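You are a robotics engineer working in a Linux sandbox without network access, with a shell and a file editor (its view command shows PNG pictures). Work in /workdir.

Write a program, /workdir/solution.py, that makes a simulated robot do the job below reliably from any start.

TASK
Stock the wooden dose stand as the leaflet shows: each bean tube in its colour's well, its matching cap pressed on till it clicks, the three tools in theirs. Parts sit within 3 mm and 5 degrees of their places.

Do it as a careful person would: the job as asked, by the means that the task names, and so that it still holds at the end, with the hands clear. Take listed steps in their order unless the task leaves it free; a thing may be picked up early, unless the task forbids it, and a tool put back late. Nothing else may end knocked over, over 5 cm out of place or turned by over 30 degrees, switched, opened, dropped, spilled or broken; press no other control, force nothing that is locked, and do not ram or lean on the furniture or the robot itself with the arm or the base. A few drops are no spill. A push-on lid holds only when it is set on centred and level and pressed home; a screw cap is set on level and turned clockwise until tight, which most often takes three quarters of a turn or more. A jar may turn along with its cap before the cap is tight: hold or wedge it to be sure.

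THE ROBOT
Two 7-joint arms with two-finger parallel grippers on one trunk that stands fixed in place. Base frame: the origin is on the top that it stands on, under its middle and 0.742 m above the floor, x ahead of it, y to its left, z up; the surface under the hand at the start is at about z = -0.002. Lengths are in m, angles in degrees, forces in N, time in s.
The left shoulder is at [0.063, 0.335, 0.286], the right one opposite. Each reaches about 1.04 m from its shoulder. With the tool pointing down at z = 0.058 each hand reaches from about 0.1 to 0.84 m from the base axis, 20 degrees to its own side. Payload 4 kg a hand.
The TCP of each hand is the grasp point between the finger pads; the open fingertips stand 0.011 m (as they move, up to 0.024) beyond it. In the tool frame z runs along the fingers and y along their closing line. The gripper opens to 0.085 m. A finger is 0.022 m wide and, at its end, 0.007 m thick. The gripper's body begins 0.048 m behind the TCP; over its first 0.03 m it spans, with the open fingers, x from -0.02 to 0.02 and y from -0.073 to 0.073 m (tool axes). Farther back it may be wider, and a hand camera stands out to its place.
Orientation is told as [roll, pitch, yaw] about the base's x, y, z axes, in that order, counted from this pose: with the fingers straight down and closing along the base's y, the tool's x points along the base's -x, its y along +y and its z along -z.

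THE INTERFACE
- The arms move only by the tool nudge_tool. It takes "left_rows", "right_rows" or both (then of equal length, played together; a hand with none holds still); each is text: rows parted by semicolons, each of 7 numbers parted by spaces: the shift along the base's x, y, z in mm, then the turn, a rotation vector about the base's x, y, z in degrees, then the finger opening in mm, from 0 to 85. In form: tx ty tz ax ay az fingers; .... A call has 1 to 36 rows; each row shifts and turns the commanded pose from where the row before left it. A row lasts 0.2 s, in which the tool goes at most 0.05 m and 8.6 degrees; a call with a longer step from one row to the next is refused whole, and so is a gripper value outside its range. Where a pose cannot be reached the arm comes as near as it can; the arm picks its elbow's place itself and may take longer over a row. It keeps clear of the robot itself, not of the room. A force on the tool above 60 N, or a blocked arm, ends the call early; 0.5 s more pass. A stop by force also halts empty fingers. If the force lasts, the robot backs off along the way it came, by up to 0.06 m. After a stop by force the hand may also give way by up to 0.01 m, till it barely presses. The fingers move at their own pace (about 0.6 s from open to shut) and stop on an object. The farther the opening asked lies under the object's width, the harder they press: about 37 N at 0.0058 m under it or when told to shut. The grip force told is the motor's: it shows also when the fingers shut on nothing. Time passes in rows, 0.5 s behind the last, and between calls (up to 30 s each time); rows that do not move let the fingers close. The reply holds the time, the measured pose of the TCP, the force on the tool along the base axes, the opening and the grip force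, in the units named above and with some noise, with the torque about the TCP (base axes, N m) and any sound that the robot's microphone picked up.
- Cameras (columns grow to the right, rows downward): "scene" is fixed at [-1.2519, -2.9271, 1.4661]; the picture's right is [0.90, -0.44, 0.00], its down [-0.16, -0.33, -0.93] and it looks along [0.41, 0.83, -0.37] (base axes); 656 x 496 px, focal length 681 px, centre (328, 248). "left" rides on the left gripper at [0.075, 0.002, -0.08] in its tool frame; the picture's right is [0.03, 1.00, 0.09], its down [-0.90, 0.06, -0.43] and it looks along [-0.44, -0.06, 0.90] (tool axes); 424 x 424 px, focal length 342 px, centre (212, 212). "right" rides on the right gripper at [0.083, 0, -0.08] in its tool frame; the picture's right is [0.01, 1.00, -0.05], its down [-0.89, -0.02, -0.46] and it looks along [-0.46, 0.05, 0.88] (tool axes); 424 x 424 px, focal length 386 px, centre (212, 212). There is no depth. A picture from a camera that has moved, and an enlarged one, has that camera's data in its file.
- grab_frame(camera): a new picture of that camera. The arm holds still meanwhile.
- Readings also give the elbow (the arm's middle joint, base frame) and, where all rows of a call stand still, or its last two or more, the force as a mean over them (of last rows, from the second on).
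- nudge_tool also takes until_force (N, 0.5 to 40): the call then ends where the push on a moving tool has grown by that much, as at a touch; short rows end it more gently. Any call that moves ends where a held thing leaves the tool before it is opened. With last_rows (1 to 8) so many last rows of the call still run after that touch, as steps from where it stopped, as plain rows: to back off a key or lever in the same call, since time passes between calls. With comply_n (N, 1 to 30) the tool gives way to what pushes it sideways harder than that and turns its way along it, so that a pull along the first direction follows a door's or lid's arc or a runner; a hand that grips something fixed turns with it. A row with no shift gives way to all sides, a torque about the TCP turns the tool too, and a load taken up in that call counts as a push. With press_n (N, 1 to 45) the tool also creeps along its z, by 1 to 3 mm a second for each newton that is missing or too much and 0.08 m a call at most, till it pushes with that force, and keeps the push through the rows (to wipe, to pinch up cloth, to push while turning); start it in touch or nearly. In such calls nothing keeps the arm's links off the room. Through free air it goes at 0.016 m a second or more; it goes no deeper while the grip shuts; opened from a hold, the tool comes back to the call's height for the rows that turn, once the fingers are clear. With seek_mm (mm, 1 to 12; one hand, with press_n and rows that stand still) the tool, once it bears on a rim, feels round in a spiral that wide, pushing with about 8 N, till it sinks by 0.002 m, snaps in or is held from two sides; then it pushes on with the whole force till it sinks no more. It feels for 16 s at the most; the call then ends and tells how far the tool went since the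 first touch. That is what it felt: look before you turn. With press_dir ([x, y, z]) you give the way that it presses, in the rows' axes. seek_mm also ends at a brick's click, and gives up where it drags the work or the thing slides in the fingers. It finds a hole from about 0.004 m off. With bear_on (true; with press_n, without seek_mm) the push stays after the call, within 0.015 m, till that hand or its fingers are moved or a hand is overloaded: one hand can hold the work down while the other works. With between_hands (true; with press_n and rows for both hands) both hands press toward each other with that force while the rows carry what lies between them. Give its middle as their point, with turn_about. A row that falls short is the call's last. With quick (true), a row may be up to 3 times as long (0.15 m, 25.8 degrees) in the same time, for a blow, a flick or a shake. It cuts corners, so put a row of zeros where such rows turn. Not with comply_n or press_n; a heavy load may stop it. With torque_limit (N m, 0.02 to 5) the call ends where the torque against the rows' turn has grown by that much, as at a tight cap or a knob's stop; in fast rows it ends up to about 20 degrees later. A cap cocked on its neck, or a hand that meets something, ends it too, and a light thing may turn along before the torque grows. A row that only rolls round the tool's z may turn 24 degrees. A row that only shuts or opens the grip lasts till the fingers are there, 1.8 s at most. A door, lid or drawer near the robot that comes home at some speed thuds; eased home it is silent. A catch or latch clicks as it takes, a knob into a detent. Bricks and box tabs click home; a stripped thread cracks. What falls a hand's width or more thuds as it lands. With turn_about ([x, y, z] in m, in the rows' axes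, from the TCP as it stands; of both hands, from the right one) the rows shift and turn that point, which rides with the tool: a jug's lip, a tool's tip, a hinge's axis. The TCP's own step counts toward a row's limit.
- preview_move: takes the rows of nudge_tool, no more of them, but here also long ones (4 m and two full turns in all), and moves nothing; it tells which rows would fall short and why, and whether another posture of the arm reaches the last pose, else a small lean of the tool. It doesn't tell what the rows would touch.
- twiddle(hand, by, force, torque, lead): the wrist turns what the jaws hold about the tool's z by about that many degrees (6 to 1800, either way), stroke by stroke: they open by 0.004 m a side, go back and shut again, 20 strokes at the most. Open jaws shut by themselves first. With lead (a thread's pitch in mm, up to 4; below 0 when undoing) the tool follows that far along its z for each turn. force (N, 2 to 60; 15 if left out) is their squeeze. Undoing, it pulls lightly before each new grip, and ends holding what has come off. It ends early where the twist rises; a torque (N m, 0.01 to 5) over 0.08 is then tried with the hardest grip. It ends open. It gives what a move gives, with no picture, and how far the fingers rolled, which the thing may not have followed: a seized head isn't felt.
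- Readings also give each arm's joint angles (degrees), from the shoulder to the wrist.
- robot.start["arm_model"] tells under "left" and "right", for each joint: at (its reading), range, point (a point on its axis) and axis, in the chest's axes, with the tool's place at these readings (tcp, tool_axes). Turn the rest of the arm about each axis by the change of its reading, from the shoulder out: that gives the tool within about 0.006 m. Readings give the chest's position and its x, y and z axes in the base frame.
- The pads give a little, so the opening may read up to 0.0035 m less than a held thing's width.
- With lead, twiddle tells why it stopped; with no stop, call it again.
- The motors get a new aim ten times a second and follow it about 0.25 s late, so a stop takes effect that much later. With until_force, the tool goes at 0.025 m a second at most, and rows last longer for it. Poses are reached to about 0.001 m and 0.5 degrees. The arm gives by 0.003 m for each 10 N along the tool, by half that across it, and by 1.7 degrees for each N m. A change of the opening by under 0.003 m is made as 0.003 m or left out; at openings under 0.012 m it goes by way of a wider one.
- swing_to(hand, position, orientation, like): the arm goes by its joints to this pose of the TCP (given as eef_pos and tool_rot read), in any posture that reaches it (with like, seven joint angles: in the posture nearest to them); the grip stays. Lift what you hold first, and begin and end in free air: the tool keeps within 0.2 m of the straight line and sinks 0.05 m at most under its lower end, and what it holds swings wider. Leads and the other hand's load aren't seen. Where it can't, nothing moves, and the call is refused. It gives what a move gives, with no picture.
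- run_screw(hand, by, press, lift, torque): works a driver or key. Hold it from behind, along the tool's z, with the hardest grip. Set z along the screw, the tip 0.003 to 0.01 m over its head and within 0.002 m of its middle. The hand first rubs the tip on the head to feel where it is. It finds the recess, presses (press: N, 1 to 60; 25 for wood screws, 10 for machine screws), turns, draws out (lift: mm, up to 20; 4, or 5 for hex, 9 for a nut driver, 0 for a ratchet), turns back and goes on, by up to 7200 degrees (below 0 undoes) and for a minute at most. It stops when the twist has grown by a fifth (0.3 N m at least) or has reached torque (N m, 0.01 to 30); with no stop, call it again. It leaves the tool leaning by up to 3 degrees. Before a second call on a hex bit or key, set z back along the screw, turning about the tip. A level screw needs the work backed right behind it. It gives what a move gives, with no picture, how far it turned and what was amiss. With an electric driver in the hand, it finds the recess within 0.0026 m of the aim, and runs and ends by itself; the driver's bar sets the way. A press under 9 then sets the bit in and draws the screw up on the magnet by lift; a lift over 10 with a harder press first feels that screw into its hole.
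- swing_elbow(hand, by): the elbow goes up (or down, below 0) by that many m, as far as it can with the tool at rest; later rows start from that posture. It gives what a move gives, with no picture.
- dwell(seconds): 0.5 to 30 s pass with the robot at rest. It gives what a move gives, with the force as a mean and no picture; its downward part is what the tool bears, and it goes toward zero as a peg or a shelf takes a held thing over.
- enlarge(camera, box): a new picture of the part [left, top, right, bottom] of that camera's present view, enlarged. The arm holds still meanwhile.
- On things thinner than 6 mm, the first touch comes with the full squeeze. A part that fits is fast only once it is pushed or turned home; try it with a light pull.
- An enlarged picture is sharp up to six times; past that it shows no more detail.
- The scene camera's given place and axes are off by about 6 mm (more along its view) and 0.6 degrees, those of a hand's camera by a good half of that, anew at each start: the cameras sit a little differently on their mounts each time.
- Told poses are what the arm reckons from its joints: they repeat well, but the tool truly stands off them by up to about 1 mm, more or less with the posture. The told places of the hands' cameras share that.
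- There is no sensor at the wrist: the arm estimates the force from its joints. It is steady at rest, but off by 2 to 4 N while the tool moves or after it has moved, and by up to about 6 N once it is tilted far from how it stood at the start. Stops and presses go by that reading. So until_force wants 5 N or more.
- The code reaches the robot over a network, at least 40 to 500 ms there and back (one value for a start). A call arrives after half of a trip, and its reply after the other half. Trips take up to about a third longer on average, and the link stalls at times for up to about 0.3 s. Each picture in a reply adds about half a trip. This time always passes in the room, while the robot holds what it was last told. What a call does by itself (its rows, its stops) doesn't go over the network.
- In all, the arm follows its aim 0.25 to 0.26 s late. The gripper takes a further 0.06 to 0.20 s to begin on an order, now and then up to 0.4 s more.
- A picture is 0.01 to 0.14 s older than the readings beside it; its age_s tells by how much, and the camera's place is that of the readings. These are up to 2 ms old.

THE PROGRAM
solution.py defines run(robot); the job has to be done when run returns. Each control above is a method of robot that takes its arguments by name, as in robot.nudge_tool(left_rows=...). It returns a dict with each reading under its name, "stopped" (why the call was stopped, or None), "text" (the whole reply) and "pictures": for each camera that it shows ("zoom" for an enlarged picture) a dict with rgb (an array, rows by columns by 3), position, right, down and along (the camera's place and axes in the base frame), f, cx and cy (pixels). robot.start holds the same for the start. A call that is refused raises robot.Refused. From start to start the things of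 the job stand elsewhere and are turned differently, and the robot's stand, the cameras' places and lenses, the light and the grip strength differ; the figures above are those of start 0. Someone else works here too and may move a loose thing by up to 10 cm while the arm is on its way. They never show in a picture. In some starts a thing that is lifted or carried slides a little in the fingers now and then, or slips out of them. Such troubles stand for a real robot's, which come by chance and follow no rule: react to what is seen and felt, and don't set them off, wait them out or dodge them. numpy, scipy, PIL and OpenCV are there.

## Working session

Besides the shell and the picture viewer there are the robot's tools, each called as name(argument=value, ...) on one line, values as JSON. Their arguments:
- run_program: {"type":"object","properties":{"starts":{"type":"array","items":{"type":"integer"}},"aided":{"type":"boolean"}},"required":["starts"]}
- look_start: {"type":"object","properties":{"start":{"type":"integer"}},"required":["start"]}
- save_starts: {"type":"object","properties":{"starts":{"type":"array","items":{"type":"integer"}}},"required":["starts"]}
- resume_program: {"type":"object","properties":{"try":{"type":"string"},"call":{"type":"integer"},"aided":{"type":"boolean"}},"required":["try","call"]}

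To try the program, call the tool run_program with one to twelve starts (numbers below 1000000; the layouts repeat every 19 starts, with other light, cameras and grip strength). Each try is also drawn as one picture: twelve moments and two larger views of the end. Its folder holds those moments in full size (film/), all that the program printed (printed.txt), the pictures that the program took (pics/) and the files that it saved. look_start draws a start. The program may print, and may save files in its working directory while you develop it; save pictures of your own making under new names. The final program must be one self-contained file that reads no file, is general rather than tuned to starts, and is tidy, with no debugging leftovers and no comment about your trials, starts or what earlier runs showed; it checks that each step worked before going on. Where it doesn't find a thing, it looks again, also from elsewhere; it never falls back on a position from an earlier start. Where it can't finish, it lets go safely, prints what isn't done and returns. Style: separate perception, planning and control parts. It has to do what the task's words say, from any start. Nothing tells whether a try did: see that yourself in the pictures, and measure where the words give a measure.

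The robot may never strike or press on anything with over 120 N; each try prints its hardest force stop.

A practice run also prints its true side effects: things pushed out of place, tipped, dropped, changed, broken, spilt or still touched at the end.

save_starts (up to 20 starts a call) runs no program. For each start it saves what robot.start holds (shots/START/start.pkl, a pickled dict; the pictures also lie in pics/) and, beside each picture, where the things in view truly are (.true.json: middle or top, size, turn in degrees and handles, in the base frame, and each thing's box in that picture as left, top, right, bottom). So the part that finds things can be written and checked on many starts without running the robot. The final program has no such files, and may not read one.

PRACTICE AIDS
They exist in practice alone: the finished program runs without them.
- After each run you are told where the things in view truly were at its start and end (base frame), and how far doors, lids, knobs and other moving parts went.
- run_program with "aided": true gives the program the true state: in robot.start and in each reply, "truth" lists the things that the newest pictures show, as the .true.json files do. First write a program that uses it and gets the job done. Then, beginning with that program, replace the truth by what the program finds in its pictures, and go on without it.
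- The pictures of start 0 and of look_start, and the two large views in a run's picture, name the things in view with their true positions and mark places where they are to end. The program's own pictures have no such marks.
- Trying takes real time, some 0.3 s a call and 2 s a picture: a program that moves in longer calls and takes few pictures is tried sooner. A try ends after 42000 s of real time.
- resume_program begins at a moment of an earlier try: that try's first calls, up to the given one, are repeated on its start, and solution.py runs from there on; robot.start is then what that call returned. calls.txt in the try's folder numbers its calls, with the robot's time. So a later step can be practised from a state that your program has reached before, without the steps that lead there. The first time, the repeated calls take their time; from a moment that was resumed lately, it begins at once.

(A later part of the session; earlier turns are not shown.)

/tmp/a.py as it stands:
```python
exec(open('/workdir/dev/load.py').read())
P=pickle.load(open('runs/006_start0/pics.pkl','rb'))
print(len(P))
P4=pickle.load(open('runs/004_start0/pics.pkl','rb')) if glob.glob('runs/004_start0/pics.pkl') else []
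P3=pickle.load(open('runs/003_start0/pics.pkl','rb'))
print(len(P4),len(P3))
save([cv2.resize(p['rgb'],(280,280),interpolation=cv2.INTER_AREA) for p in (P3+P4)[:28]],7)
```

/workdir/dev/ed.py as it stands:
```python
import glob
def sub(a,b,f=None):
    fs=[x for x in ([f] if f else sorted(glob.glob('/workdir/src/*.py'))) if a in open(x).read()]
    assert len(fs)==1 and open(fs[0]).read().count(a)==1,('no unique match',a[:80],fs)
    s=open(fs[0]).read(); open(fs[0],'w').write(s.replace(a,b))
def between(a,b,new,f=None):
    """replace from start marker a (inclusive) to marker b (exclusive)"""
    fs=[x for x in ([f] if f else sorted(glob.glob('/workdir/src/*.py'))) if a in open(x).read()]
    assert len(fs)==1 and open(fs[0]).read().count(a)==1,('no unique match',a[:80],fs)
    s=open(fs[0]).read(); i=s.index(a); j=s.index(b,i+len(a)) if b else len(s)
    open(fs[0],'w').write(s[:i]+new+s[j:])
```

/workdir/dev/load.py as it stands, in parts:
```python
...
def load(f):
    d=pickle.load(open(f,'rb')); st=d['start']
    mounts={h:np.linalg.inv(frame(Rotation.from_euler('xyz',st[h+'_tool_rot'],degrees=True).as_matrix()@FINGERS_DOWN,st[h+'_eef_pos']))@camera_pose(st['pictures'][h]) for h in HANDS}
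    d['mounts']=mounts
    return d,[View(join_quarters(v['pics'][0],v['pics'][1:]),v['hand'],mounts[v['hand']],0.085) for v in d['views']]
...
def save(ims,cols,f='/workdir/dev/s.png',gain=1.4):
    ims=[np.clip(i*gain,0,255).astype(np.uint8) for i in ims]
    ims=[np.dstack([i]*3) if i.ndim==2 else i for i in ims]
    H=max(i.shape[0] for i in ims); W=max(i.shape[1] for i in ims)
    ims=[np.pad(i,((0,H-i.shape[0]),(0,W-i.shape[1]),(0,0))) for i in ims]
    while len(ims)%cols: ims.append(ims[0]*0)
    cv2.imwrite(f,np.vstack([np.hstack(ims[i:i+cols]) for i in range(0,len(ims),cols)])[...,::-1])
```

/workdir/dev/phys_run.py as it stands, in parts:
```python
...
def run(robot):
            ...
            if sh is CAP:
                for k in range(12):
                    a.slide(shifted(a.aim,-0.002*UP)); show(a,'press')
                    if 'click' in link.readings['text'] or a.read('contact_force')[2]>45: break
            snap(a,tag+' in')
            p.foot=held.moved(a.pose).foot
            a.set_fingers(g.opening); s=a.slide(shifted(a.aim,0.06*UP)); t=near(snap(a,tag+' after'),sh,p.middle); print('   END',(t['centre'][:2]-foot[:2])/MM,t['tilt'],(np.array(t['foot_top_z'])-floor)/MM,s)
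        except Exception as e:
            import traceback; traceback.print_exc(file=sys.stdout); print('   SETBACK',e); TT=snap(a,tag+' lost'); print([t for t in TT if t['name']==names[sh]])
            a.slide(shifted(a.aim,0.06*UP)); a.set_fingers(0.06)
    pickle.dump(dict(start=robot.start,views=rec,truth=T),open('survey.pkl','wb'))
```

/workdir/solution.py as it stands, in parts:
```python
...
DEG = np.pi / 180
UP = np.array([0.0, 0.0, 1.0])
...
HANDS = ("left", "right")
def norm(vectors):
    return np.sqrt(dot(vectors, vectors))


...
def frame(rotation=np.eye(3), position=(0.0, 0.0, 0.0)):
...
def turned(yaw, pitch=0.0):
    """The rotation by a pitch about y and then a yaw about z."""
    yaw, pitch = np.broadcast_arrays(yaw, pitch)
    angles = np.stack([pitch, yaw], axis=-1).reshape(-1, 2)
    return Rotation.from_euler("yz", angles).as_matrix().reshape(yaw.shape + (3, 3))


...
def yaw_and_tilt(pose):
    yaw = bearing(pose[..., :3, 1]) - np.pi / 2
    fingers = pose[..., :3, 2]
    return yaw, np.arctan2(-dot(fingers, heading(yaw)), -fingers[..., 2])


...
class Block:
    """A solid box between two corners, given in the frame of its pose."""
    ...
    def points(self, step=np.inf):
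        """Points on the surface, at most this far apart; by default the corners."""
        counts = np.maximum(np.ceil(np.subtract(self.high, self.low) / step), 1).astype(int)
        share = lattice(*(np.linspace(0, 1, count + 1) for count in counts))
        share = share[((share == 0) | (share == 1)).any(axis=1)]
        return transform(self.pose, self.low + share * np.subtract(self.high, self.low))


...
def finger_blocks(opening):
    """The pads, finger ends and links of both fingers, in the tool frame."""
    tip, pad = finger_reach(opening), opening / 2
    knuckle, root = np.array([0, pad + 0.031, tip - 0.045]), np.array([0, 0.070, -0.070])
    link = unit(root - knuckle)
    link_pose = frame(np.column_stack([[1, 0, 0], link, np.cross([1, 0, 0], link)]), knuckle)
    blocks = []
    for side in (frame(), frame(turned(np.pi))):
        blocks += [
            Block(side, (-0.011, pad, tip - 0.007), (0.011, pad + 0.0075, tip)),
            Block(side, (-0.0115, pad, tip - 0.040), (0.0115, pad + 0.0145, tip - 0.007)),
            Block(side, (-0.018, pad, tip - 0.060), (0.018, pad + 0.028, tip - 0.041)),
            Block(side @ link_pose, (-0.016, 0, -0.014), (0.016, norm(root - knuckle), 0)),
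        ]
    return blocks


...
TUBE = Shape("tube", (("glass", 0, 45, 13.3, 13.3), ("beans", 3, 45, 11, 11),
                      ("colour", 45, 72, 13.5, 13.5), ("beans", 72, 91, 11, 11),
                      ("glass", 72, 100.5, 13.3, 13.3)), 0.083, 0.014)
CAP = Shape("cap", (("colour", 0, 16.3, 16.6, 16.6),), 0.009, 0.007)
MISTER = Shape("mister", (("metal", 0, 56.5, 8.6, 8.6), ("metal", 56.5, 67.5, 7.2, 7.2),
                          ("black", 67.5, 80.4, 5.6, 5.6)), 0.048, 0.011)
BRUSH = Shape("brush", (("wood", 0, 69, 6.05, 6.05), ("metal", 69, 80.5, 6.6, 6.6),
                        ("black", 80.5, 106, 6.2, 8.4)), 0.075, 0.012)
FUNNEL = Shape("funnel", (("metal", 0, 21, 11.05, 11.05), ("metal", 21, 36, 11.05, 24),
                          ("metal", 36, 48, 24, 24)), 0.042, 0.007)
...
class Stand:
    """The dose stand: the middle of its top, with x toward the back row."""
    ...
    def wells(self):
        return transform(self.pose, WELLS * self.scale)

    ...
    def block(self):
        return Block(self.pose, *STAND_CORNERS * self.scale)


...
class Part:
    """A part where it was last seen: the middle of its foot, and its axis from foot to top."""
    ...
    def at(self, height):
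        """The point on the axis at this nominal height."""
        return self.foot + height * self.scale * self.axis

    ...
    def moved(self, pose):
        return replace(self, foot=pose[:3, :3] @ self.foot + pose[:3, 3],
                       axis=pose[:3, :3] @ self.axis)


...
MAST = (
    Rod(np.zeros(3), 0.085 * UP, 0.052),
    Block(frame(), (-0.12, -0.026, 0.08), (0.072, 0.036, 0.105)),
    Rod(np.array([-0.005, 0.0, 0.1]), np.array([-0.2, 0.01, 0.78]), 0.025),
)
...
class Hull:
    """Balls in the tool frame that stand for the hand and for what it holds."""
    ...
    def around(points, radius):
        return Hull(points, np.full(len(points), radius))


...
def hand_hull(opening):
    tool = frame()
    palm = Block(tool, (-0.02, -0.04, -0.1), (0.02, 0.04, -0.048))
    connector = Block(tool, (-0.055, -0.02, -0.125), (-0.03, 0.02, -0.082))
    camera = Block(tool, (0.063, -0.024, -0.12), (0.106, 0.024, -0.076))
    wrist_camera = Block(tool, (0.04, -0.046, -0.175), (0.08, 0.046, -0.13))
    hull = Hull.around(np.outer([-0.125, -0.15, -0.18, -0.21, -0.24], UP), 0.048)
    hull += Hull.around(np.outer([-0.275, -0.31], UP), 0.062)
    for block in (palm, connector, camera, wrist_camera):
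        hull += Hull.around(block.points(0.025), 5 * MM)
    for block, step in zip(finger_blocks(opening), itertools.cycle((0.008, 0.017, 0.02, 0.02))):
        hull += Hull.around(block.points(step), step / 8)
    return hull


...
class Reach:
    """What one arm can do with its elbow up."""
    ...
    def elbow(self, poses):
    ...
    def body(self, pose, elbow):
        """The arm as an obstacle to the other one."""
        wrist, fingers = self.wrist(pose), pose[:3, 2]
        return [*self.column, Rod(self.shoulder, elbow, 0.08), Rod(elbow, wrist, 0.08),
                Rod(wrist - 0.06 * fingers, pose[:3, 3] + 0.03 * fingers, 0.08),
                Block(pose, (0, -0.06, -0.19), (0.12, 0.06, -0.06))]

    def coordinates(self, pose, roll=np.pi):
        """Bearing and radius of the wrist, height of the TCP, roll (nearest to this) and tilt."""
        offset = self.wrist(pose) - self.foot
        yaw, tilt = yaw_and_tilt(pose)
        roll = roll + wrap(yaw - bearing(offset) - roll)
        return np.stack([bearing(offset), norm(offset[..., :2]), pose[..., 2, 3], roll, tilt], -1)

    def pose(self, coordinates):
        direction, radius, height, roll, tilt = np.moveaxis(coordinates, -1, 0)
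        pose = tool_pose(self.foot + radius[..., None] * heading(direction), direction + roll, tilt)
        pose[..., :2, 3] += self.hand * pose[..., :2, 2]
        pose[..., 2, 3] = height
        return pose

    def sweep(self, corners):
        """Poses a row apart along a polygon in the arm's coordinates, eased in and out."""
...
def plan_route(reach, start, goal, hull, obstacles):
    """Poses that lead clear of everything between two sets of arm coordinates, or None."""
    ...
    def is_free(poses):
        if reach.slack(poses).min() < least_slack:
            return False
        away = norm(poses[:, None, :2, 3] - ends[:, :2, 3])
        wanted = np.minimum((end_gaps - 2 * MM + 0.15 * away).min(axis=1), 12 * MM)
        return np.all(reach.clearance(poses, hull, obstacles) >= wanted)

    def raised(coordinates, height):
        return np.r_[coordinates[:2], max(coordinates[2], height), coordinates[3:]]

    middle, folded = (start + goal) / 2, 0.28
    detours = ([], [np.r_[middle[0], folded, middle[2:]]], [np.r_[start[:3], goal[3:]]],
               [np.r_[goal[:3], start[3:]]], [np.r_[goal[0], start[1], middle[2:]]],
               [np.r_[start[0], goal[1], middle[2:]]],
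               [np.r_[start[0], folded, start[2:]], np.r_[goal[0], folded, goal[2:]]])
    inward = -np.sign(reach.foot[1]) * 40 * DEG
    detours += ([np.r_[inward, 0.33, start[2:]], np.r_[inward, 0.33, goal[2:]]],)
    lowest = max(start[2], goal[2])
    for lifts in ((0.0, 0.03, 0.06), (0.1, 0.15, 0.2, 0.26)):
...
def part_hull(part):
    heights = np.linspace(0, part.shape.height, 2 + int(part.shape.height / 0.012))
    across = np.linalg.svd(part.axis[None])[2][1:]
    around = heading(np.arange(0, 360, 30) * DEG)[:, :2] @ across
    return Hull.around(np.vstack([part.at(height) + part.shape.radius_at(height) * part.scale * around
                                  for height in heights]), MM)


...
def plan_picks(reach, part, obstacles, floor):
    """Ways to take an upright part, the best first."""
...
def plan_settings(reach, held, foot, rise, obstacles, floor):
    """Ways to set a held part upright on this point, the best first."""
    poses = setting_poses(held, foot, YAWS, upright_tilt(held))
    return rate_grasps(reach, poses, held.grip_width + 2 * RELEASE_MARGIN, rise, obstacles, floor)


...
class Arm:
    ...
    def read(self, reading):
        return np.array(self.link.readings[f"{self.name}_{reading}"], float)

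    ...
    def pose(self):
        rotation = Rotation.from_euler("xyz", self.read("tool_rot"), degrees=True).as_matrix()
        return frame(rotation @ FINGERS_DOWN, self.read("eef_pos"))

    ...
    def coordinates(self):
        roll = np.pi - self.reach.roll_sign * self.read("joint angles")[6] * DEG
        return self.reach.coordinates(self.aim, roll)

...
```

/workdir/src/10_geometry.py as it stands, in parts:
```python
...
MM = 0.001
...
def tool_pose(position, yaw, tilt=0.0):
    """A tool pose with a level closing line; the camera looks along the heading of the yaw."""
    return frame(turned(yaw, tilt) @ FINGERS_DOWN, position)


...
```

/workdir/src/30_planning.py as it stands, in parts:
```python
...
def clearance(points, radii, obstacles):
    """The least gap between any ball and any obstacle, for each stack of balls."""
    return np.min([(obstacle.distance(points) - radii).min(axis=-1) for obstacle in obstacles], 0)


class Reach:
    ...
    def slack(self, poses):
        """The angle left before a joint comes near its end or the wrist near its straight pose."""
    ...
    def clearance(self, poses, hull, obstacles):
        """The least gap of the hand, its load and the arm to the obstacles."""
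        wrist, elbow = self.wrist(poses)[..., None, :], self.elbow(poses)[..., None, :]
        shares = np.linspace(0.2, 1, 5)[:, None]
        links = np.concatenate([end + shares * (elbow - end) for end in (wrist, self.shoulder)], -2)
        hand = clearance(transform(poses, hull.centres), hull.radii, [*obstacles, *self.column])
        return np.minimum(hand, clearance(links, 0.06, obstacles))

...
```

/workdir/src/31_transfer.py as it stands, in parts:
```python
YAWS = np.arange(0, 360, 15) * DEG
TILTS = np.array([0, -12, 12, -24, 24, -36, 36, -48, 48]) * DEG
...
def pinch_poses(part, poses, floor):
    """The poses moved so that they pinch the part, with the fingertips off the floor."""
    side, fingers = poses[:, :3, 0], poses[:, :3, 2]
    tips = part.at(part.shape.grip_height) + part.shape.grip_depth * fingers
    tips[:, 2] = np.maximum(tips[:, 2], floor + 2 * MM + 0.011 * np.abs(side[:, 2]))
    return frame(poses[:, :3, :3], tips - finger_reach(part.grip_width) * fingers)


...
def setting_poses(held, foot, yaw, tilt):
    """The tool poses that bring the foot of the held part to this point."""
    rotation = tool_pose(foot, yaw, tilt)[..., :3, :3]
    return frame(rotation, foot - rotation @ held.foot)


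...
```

```bash
cd /workdir && cat > /tmp/e.py <<'E'
exec(open('/workdir/dev/ed.py').read())
between("    middle, folded = (start + goal) / 2, 0.28",None,'''    level = min(max(start[2], goal[2]), 0.22)
    random = np.random.default_rng(0)
    for attempt in range(150):
        lifts = random.uniform(-0.02, 0.2, 2) if attempt > 6 else [0.025 * attempt] * 2
        first, last = raised(start, level + lifts[0]), raised(goal, level + lifts[1])
        detour = np.linspace(first, last, 3 + attempt % 2 if attempt > 6 else 2)[1:-1]
        detour += random.normal(size=detour.shape) * (20 * DEG, 0.07, 0.03, 35 * DEG, 8 * DEG)
        poses = reach.sweep([start, first, *detour, last, goal])
        if is_free(poses[::4]) and is_free(poses):
            return poses
    return None


''')
sub("import traceback; traceback.print_exc(file=sys.stdout); print('   SETBACK',e);","print('   SETBACK',repr(e),e.__traceback__.tb_lineno);",'/workdir/dev/phys_run.py')
E
python3 /tmp/e.py; cat > dev/plantest.py <<'E'
exec(open('/workdir/dev/load.py').read())
names={TUBE:'bean tube',CAP:'tube cap',MISTER:'bean mister',BRUSH:'grinder brush',FUNNEL:'dosing funnel'}
d=pickle.load(open('runs/009_start0/survey.pkl','rb')); T=d['truth']; by=lambda n:[t for t in T if t['name']==n]
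st=d['start']; reach={h:Reach(st['arm_model'][h],np.array(st['chest position'])) for h in HANDS}
stand=Stand(frame(position=(0.3114,-0.0373,0.0395))); floor=stand.table_height; sc=1
parts={}
for sh,j0 in ((TUBE,0),(CAP,0),(MISTER,7),(BRUSH,8),(FUNNEL,9)):
    for j,t in enumerate(by(names[sh])): parts[sh,j0+j]=Part(sh,sc,np.r_[t['centre'][:2],t['foot_top_z'][0]],UP)
lf=by('leaflet')[0];L=frame(turned((lf['yaw']+90)*DEG),np.r_[lf['centre'][:2],floor]); w,dp,hh=lf['size']
L=L@frame(turned(0,np.arctan2(0.13,hh)),(-dp/2-0.005,0,0))
fixtures=[*MAST,Block(L,(0,-w/2,0),(0.06,w/2,hh*1.14)),Block(frame(),(-1,0.415,-1),(2,2,2)),Block(frame(),(0.69,-2,-1),(2,2,2))]
park={h:np.array([-s*16*DEG,0.30,0.60,np.pi,20*DEG]) for h,s in zip(HANDS,(1,-1))}; at=dict(park)
def travel(h,pose,hull,obs):
    t0=time.time(); c=reach[h].coordinates(pose); r=plan_route(reach[h],at[h],c,hull,obs); at[h]=c
    return 'NO ROUTE' if r is None else '%d rows z%.2f %.1fs'%(len(r),r[:,2,3].max(),time.time()-t0)
last='left'
for sh,j in [(TUBE,i) for i in range(5)]+[(CAP,i) for i in range(5)]+[(TUBE,5),(TUBE,6),(CAP,5),(CAP,6),(FUNNEL,9),(BRUSH,8),(MISTER,7)]:
    p=parts[sh,j]; h,o=HANDS[::-1] if sh is CAP else HANDS; R=reach[h]
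    if last!=h: pp=R.pose(at[h]); print('park',travel(o,reach[o].pose(park[o]),hand_hull(0.05),fixtures+R.body(pp,R.elbow(pp))))
    last=h; pp=reach[o].pose(at[o])
    obs=[stand.block,*fixtures,*[q.rod for q in parts.values() if q is not p and not(sh is CAP and q is parts[TUBE,j])],*reach[o].body(pp,reach[o].elbow(pp))]
    G=plan_picks(R,p,obs,floor)
    if not G: print(sh.name,j,'NO GRASP'); continue
    g=G[0]; r1=travel(h,g.above,hand_hull(round(g.opening,3)),obs+[p.rod]); held=p.moved(np.linalg.inv(g.pose))
    foot=stand.wells[j]-0.028*UP+(0.091*UP if sh is CAP else 0)
    S=plan_settings(R,held,foot,0.02 if sh is CAP else 0.04,obs,floor)
    if not S: print(sh.name,j,'NO SET'); continue
    r2=travel(h,S[0].above,hand_hull(round(p.grip_width,3))+part_hull(held),obs)
    print(sh.name,j,p.foot[:2],(np.array(yaw_and_tilt(g.pose))/DEG).round(),'%.2f'%g.merit,r1,'|',(np.array(yaw_and_tilt(S[0].pose))/DEG).round(),'%.2f'%S[0].merit,r2); p.foot=foot
E
python3 dev/plantest.py;  cat src/*.py dev/phys_run.py > solution.py && python3 -c "import solution"
```

```text
tube 0 [0.084 0.156] [-255.  -12.] 1.01 27 rows z0.60 0.6s | [-225.  -12.] 1.30 17 rows z0.21 0.1s
tube 1 [0.433 0.103] [75. -0.] 1.27 13 rows z0.17 0.0s | [-255.   -0.] 1.26 11 rows z0.22 0.0s
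tube 2 [0.144 0.103] [-255.   -0.] 1.16 9 rows z0.15 0.0s | [90. -0.] 1.27 12 rows z0.15 0.0s
tube 3 [0.337 0.326] [-180.   -0.] 1.25 15 rows z0.15 0.0s | [90. -0.] 1.28 20 rows z0.22 0.0s
tube 4 [0.407 0.047] [-180.   -0.] 1.29 15 rows z0.15 0.0s | [90. -0.] 1.28 24 rows z0.32 0.1s
park NO ROUTE
cap 0 [0.198 0.021] [-180.   -0.] 1.24 22 rows z0.60 0.0s | [-90.  -0.] 1.29 17 rows z0.15 0.0s
cap 1 [ 0.287 -0.25 ] [-180.  -12.] 1.11 19 rows z0.17 0.0s | [-90. -12.] 1.28 19 rows z0.17 0.0s
cap 2 [ 0.348 -0.235] [-240.  -12.] 1.13 26 rows z0.17 0.0s | [-90. -12.] 1.28 26 rows z0.17 0.0s
cap 3 [ 0.091 -0.079] [-180.  -24.] 0.97 19 rows z0.17 0.0s | [-90. -24.] 1.27 17 rows z0.15 0.0s
cap 4 [ 0.288 -0.322] [-180.  -12.] 1.17 19 rows z0.18 0.0s | [-90. -12.] 1.27 17 rows z0.15 0.0s
park 16 rows z0.60 0.0s
tube 5 [0.401 0.341] [-225.   -0.] 1.22 17 rows z0.60 0.0s | [-180.   -0.] 1.27 15 rows z0.20 0.0s
tube 6 [0.15  0.225] [-225.  -24.] 0.97 10 rows z0.15 0.0s | [ 60. -24.] 1.22 17 rows z0.22 0.0s
park 19 rows z0.60 0.0s
cap 5 [ 0.178 -0.078] [-165.  -12.] 1.12 21 rows z0.60 0.0s | [-135.  -12.] 1.24 12 rows z0.17 0.0s
cap 6 [ 0.363 -0.341] [-180.  -12.] 1.17 20 rows z0.17 0.0s | [-60. -12.] 1.18 23 rows z0.17 0.0s
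park 18 rows z0.60 0.0s
funnel 9 [0.586 0.17 ] [-90. -12.] 1.07 22 rows z0.60 0.0s | [ 45. -12.] 0.74 37 rows z0.28 0.1s
brush 8 [0.469 0.169] [-165.   -0.] 1.29 23 rows z0.16 0.0s | [-210.   -0.] 1.25 17 rows z0.23 0.0s
mister 7 NO SET
```

```bash
cd /workdir && cat > /tmp/e.py <<'E'
exec(open('/workdir/dev/ed.py').read())
sub("YAWS = np.arange(0, 360, 15) * DEG","YAWS = np.arange(0, 360, 6) * DEG")
E
python3 /tmp/e.py; cat dev/plantest.py > /tmp/a.py; cat >> /tmp/a.py <<'E'
h='left';R=reach[h]
a=R.coordinates(tool_pose(stand.wells[4]+0.11*UP,90*DEG)); pp=reach['right'].pose(park['right']); obs=fixtures+reach['right'].body(pp,reach['right'].elbow(pp))
P=R.sweep([a,park[h]]); print((R.slack(P)/DEG).round(),(R.clearance(P,hand_hull(0.05),obs)/MM).round())
P=pickle.load(open('runs/006_start0/pics.pkl','rb'))
save([cv2.resize(p['rgb'],(700,700)) for p in P[8:12]],2)
E
rm -f dev/s.png; python3 /tmp/a.py | tail -17
```

```text
park NO ROUTE
cap 0 [0.198 0.021] [-180.   -0.] 1.24 22 rows z0.60 0.0s | [-96.  -0.] 1.29 16 rows z0.15 0.0s
cap 1 [ 0.287 -0.25 ] [-186.  -12.] 1.11 19 rows z0.17 0.0s | [-90. -12.] 1.28 20 rows z0.17 0.0s
cap 2 [ 0.348 -0.235] [-240.  -12.] 1.13 26 rows z0.17 0.0s | [-90. -12.] 1.28 26 rows z0.17 0.0s
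cap 3 [ 0.091 -0.079] [-180.  -24.] 0.97 19 rows z0.17 0.0s | [-90. -24.] 1.27 17 rows z0.15 0.0s
cap 4 [ 0.288 -0.322] [-180.  -12.] 1.17 19 rows z0.18 0.0s | [-90. -12.] 1.27 17 rows z0.15 0.0s
park 16 rows z0.60 0.0s
tube 5 [0.401 0.341] [-228.   -0.] 1.22 17 rows z0.60 0.0s | [-186.   -0.] 1.28 15 rows z0.20 0.0s
tube 6 [0.15  0.225] [-228.  -24.] 0.97 10 rows z0.15 0.0s | [ 54. -24.] 1.22 17 rows z0.22 0.0s
park 19 rows z0.60 0.0s
cap 5 [ 0.178 -0.078] [-162.  -12.] 1.12 21 rows z0.60 0.0s | [-132.  -12.] 1.24 12 rows z0.17 0.0s
cap 6 [ 0.363 -0.341] [-180.  -12.] 1.17 20 rows z0.17 0.0s | [-126.  -12.] 1.24 18 rows z0.17 0.0s
park 16 rows z0.60 0.0s
funnel 9 [0.586 0.17 ] [-90. -12.] 1.07 22 rows z0.60 0.0s | [ 54. -12.] 0.74 46 rows z0.32 0.1s
brush 8 [0.469 0.169] [-174.   -0.] 1.29 21 rows z0.16 0.0s | [-210.   -0.] 1.25 17 rows z0.23 0.0s
mister 7 NO SET
[49. 48. 44. 41. 37. 34. 31. 27. 24. 21. 18. 15. 13. 10.  8.  6.] [37. 26. 29. 46. 50. 46. 42. 39. 36. 34. 32. 30. 29. 28. 28. 28.]
```

View /workdir/dev/s.png

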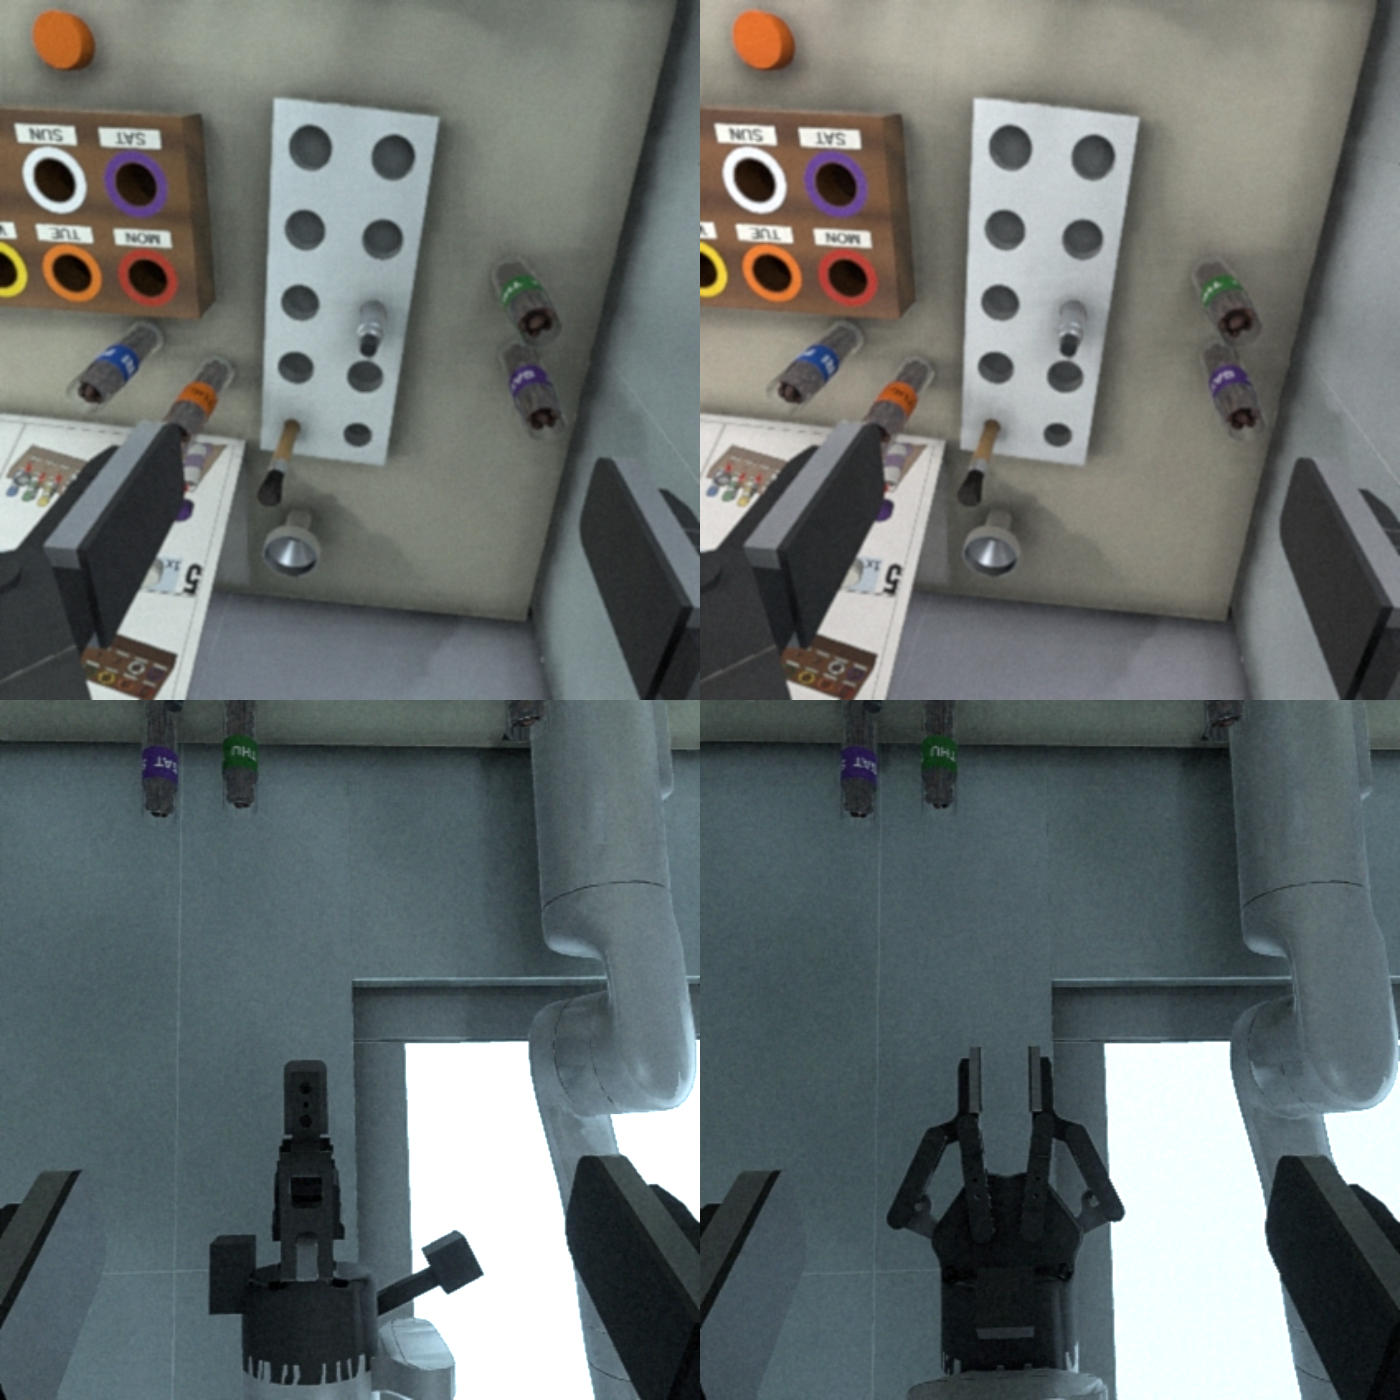

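```bash
cd /workdir && sed -i 's/0.30,0.60,np.pi,20\*DEG/0.30,0.71,np.pi,55*DEG/' dev/plantest.py dev/phys_run.py; cat dev/plantest.py > /tmp/a.py; cat >> /tmp/a.py <<'E'
R=reach['left']; obs=[stand.block,*fixtures,*[q.rod for q in parts.values() if q is not p]]
for gh,gd in ((0.048,0.011),(0.052,0.005),(0.063,0.005)):
    q=replace(p,shape=replace(MISTER,grip_height=gh,grip_depth=gd)); g=pinch_poses(q,tool_pose(q.foot,YAWS,0),floor)[0]; held=q.moved(np.linalg.inv(g))
    P=setting_poses(held,stand.wells[7]-0.028*UP,YAWS,0)
    print((R.clearance(P,hand_hull(round(q.grip_width+0.008,3)),obs)/MM).round()[:30])
E
python3 /tmp/a.py | grep -v "^cap\|^tube"
```

```text
park 22 rows z0.71 0.0s
park 21 rows z0.71 0.0s
park 26 rows z0.71 0.0s
park 19 rows z0.71 0.0s
funnel 9 [0.586 0.17 ] [-90. -12.] 1.07 24 rows z0.71 0.0s | [ 54. -12.] 0.74 39 rows z0.26 0.1s
brush 8 [0.469 0.169] [-174.   -0.] 1.29 21 rows z0.16 0.0s | [-210.   -0.] 1.25 17 rows z0.23 0.0s
mister 7 NO SET
[-10. -10. -10. -10. -10.  -8.  -5.  -3.  -0.  -1.  -3.  -8. -10.  -9.  -7.  -8.  -7.  -9. -10.  -8.  -3.  -1.  -0.  -3.  -5.  -8. -10. -10. -10. -10.]
[-5. -4. -5. -8. -7. -5. -3. -1.  4.  2. -1. -2. -2. -1. -1. -1. -1. -1. -2. -2. -1.  2.  4. -1. -3. -5. -7. -8. -5. -4.]
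[-7. -6. -7. -7. -8. -7. -4. -1.  4.  3.  1. -1. -1.  1.  3.  2.  3.  1. -1. -1.  1.  3.  4. -1. -4. -7. -8. -7. -7. -6.]
```

```bash
cd /workdir && cat > /tmp/e.py <<'E'
exec(open('/workdir/dev/ed.py').read())
sub('''            Block(side, (-0.018, pad, tip - 0.060), (0.018, pad + 0.028, tip - 0.041)),
            Block(side @ link_pose, (-0.016, 0, -0.014), (0.016, norm(root - knuckle), 0)),
''','''            Block(side, (-0.018, pad, tip - 0.060), (0.018, pad + 0.013, tip - 0.039)),
            Block(side, (-0.0135, pad, tip - 0.055), (0.0135, pad + 0.027, tip - 0.041)),
            Block(side @ link_pose, (-0.0135, 0, -0.014), (0.0135, norm(root - knuckle), 0)),
''')
sub("itertools.cycle((0.008, 0.017, 0.02, 0.02))):\n        hull += Hull.around(block.points(step), step / 8)","itertools.cycle((8, 12, 19, 14, 14))):\n        hull += Hull.around(block.points(step * MM), step * MM / 10)")
sub("5.6, 5.6)), 0.048, 0.011)","5.6, 5.6)), 0.051, 0.005)")
E
python3 /tmp/e.py; python3 dev/plantest.py | tail -3; cat src/*.py dev/phys_run.py > solution.py && python3 -c "import solution; print(len(solution.hand_hull(0.03).radii))"
```

```text
funnel 9 [0.586 0.17 ] [-90. -12.] 1.07 24 rows z0.71 0.0s | [ 60. -12.] 0.76 38 rows z0.26 0.1s
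brush 8 [0.469 0.169] [-174.   -0.] 1.29 20 rows z0.16 0.0s | [-216.   -0.] 1.25 17 rows z0.23 0.0s
mister 7 [0.366 0.229] [-198.   -0.] 1.30 15 rows z0.16 0.0s | [-228.   -0.] 0.87 16 rows z0.21 0.0s
379
```

run_program(starts=[0], aided=true)

```text
start 0: the program ran to its end; ended at 657 s after 872 calls; force stops 0; side effects: none; picture: runs/013_start0/film.png
truly, at the start (base frame, m): bean tube middle [0.084, 0.156, 0.049], turned -40.0 degrees; bean tube middle [0.433, 0.103, 0.049], turned -127.0 degrees; bean tube middle [0.144, 0.103, 0.049], turned -107.0 degrees; bean tube middle [0.337, 0.326, 0.049], turned -142.0 degrees; bean tube middle [0.407, 0.047, 0.049], turned 66.0 degrees; bean tube middle [0.401, 0.341, 0.049], turned -41.0 degrees; bean tube middle [0.15, 0.225, 0.049], turned -94.0 degrees; bean mister middle [0.366, 0.229, 0.044], turned -144.0 degrees; grinder brush middle [0.469, 0.169, 0.057], turned -82.0 degrees; dosing funnel middle [0.586, 0.17, 0.022], turned -14.0 degrees; tube cap middle [0.198, 0.021, 0.007], turned -38.0 degrees; tube cap middle [0.287, -0.25, 0.007], turned 60.0 degrees; tube cap middle [0.348, -0.235, 0.007], turned 13.0 degrees; tube cap middle [0.091, -0.079, 0.007], turned 115.0 degrees; tube cap middle [0.288, -0.322, 0.007], turned -112.0 degrees; dose stand middle [0.305, -0.037, 0.019], turned -90.0 degrees
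truly, at the end (base frame, m): bean tube middle [0.084, 0.156, 0.049], turned -40.0 degrees; bean tube middle [0.484, 0.045, 0.012], turned 0.0 degrees; bean tube middle [0.343, -0.037, 0.061], turned -85.0 degrees; bean tube middle [0.343, -0.092, 0.061], turned 128.0 degrees; bean tube middle [0.458, -0.015, 0.012], turned -180.0 degrees; bean tube middle [0.28, 0.072, 0.061], turned -26.0 degrees; bean tube middle [0.281, 0.018, 0.061], turned -99.0 degrees; bean mister middle [0.28, -0.037, 0.053], turned 102.0 degrees; grinder brush middle [0.279, -0.091, 0.066], turned -160.0 degrees; dosing funnel middle [0.279, -0.146, 0.046], turned -116.0 degrees; tube cap middle [0.341, 0.073, 0.048], turned -87.0 degrees; tube cap middle [0.343, 0.018, 0.048], turned 45.0 degrees; tube cap middle [0.343, -0.037, 0.109], turned -26.0 degrees; tube cap middle [0.343, -0.092, 0.109], turned 157.0 degrees; tube cap middle [0.343, -0.147, 0.048], turned 167.0 degrees; tube cap middle [0.281, 0.018, 0.109], turned -15.0 degrees
```

```bash
cd /workdir && tail -n +23 runs/013_start0/log.txt | sed "s/\"[a-z]* joints allow[^\"]*\"//; s/the force on the tool changed by as much as was asked.*/FORCE/" | cut -c1-150 | grep -v "^  *\(lift\|down\|route\|grasp\|set\)\|{'name" | head -70
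```

```text
== tube 0 [ 0.084  0.156 -0.002]
   SETBACK Setback('no route') 929
== tube 1 [ 0.433  0.103 -0.002]
   grip 177.7 [0.4332 0.103  0.0896] F [-0.9 -0.7  1.8] w 0.0269 36.3 None []
   travel 180.2 [0.4314 0.1011 0.2165] F [0.1 0.7 1. ] w 0.0 29.6 stopped in row 4 (left hand): the held thing left the tool; the commanded pose is no
   SETBACK Setback('stopped in row 4 (left hand): the held thing left the tool; the commanded pose is now the measured one') 941
== tube 2 [ 0.144  0.103 -0.002]
   grip 196.8 [0.1439 0.103  0.0912] F [0.8 1.6 2.8] w 0.0264 36.6 None []
   in hand err [0.2609 0.1298 0.4534] 0
   insert 206.0 [ 0.3427 -0.0378  0.1037] F [-1.  -0.3  1.3] w 0.0264 36.7 stopped in row 17 (left hand): FORCE
   foot z 12.536441856285517
   END [0.0544 0.3853] 0 [ 13.0364 113.0364] None
== tube 3 [ 0.337  0.326 -0.002]
   grip 221.2 [0.337  0.3265 0.0912] F [ 0.9 -0.9  1.3] w 0.0264 36.7 None []
   in hand err [ 0.5992 -0.2466  0.5533] 0
   insert 232.1 [ 0.343  -0.0917  0.1038] F [0.8 0.3 2.5] w 0.0264 37.1 stopped in row 17 (left hand): FORCE
   foot z 12.636585331052641
   END [ 0.1707 -0.1187] 0 [ 13.0364 113.0364] None
== tube 4 [ 0.407  0.047 -0.002]
   grip 251.0 [0.4843 0.0459 0.0888] F [ 0.2 -0.2  1.3] w 0.0 29.9 None []
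   in hand err [  0.3959  53.4847 -40.8417] 0
   insert 261.7 [ 0.3419 -0.1459  0.0915] F [ 2.1 -0.8  2.7] w 0.0 29.6 None []
   foot z 0.7330723515184614
   END [ 0.2869 54.3773] 0 [ 13.0364 113.0364] None
== cap 0 [ 0.363 -0.341 -0.002]
   grip 283.7 [ 0.3653 -0.3412  0.0245] F [-1.   1.6  1.2] w 0.0328 36.7 None []
   in hand err [-0.0649 -0.2577  0.4662] 0
   tube off [  -0.178  -108.6068] 0
   insert 292.8 [0.3437 0.0728 0.116 ] F [-0.1  0.3  0.3] w 0.0328 36.9 None []
   foot z 91.52102596790212
   press 293.6 [0.3438 0.073  0.1139] F [ 0.  -0.2  0.1] w 0.0328 36.8 None []
   press 294.3 [0.3439 0.0732 0.1128] F [-2.  -1.4  2. ] w 0.0328 36.6 None []
   press 295.1 [0.3441 0.0732 0.1104] F [0.3 0.3 2.8] w 0.0328 37.5 None []
   press 295.8 [0.3439 0.0731 0.1083] F [ 0.6 -0.9  1.7] w 0.0328 36.6 None []
   press 296.6 [0.344  0.0731 0.1059] F [-0.3 -1.3  0.5] w 0.0328 36.8 None []
   press 297.3 [0.344  0.0731 0.1044] F [-1.  -0.6  0.4] w 0.0328 37.1 None []
   press 298.1 [0.344  0.0731 0.1019] F [-0.3 -0.8  1.6] w 0.0328 36.9 None []
   press 298.8 [0.344  0.0733 0.1   ] F [ 1.4 -1.   2.1] w 0.0328 37.1 None []
   press 299.6 [0.344  0.0732 0.0981] F [-0.7 -0.2  1.7] w 0.0328 36.3 None []
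   press 300.3 [0.344  0.0729 0.0964] F [ 0.4 -0.7  0.7] w 0.0328 36.7 None []
   press 301.1 [0.344  0.0731 0.0941] F [ 0.3 -0.8  0.4] w 0.0328 36.8 None []
   press 301.8 [0.3443 0.0732 0.0921] F [-1.7 -1.3  0.6] w 0.0328 37.0 None []
   END [-2.178   1.3932] 0 [42.0364 58.0364] None
== cap 1 [ 0.198  0.021 -0.002]
   grip 316.6 [0.197  0.0206 0.0228] F [ 0.  -1.2 -0.1] w 0.0328 37.0 None []
   in hand err [ 0.1264 -0.0325  0.7519] 0
   tube off [ -0.0618 -54.1108] 0
   insert 325.3 [0.3427 0.0157 0.114 ] F [-0.7  0.4  1.4] w 0.0328 36.7 None []
   foot z 91.23520894791525
   press 326.0 [0.3428 0.0158 0.1129] F [-0.9  0.9  0.5] w 0.0328 36.6 None []
   press 326.8 [0.3427 0.0159 0.111 ] F [-0.9  0.9  0.8] w 0.0328 36.5 None []
   press 327.5 [0.3428 0.016  0.1088] F [ 1.5 -0.3  0.5] w 0.0328 37.2 None []
   press 328.3 [0.3428 0.0158 0.1066] F [0.6 0.5 1.4] w 0.0328 36.8 None []
   press 329.1 [0.3428 0.0159 0.1044] F [-0.2  0.5 -0.2] w 0.0328 36.9 None []
   press 329.8 [0.3425 0.0158 0.1023] F [-1.3  0.3  0.1] w 0.0328 37.4 None []
   press 330.5 [0.3427 0.0159 0.1011] F [ 0.  -0.5  1.6] w 0.0328 36.4 None []
   press 331.3 [0.3428 0.016  0.0985] F [ 1.7 -0.1  1.5] w 0.0328 36.7 None []
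   press 332.1 [0.3427 0.0161 0.0964] F [ 0.5 -0.5  0.7] w 0.0328 36.6 None []
   press 332.8 [0.3427 0.0159 0.0945] F [-1.8  0.4  0.5] w 0.0328 37.0 None []
   press 333.5 [0.3426 0.0159 0.0927] F [-0.3  0.7  0. ] w 0.0328 36.9 None []
   press 334.3 [0.3426 0.0158 0.0907] F [-0.4  0.3  0.9] w 0.0328 36.9 None []
   END [-0.0618  0.8892] 0 [42.0364 58.0364] None
== cap 2 [ 0.178 -0.078 -0.002]
   grip 349.0 [ 0.1808 -0.0776  0.0252] F [-1.3 -0.7  2.1] w 0.0332 37.1 None []
   in hand err [-0.0862 -0.542   0.6617] 0
   tube off [0.0544 0.3853] 0
   insert 357.8 [ 0.3441 -0.0344  0.1288] F [-0.8 -0.2  2.6] w 0.0332 36.8 stopped in row 10 (right hand): FORCE
   foot z 103.62537148924908
   press 358.6 [ 0.3439 -0.0345  0.1286] F [-1.  -1.6  5.6] w 0.0332 36.9 None []
   press 359.3 [ 0.3442 -0.0341  0.1285] F [-1.3 -1.8  9.7] w 0.0332 36.6 None []
```

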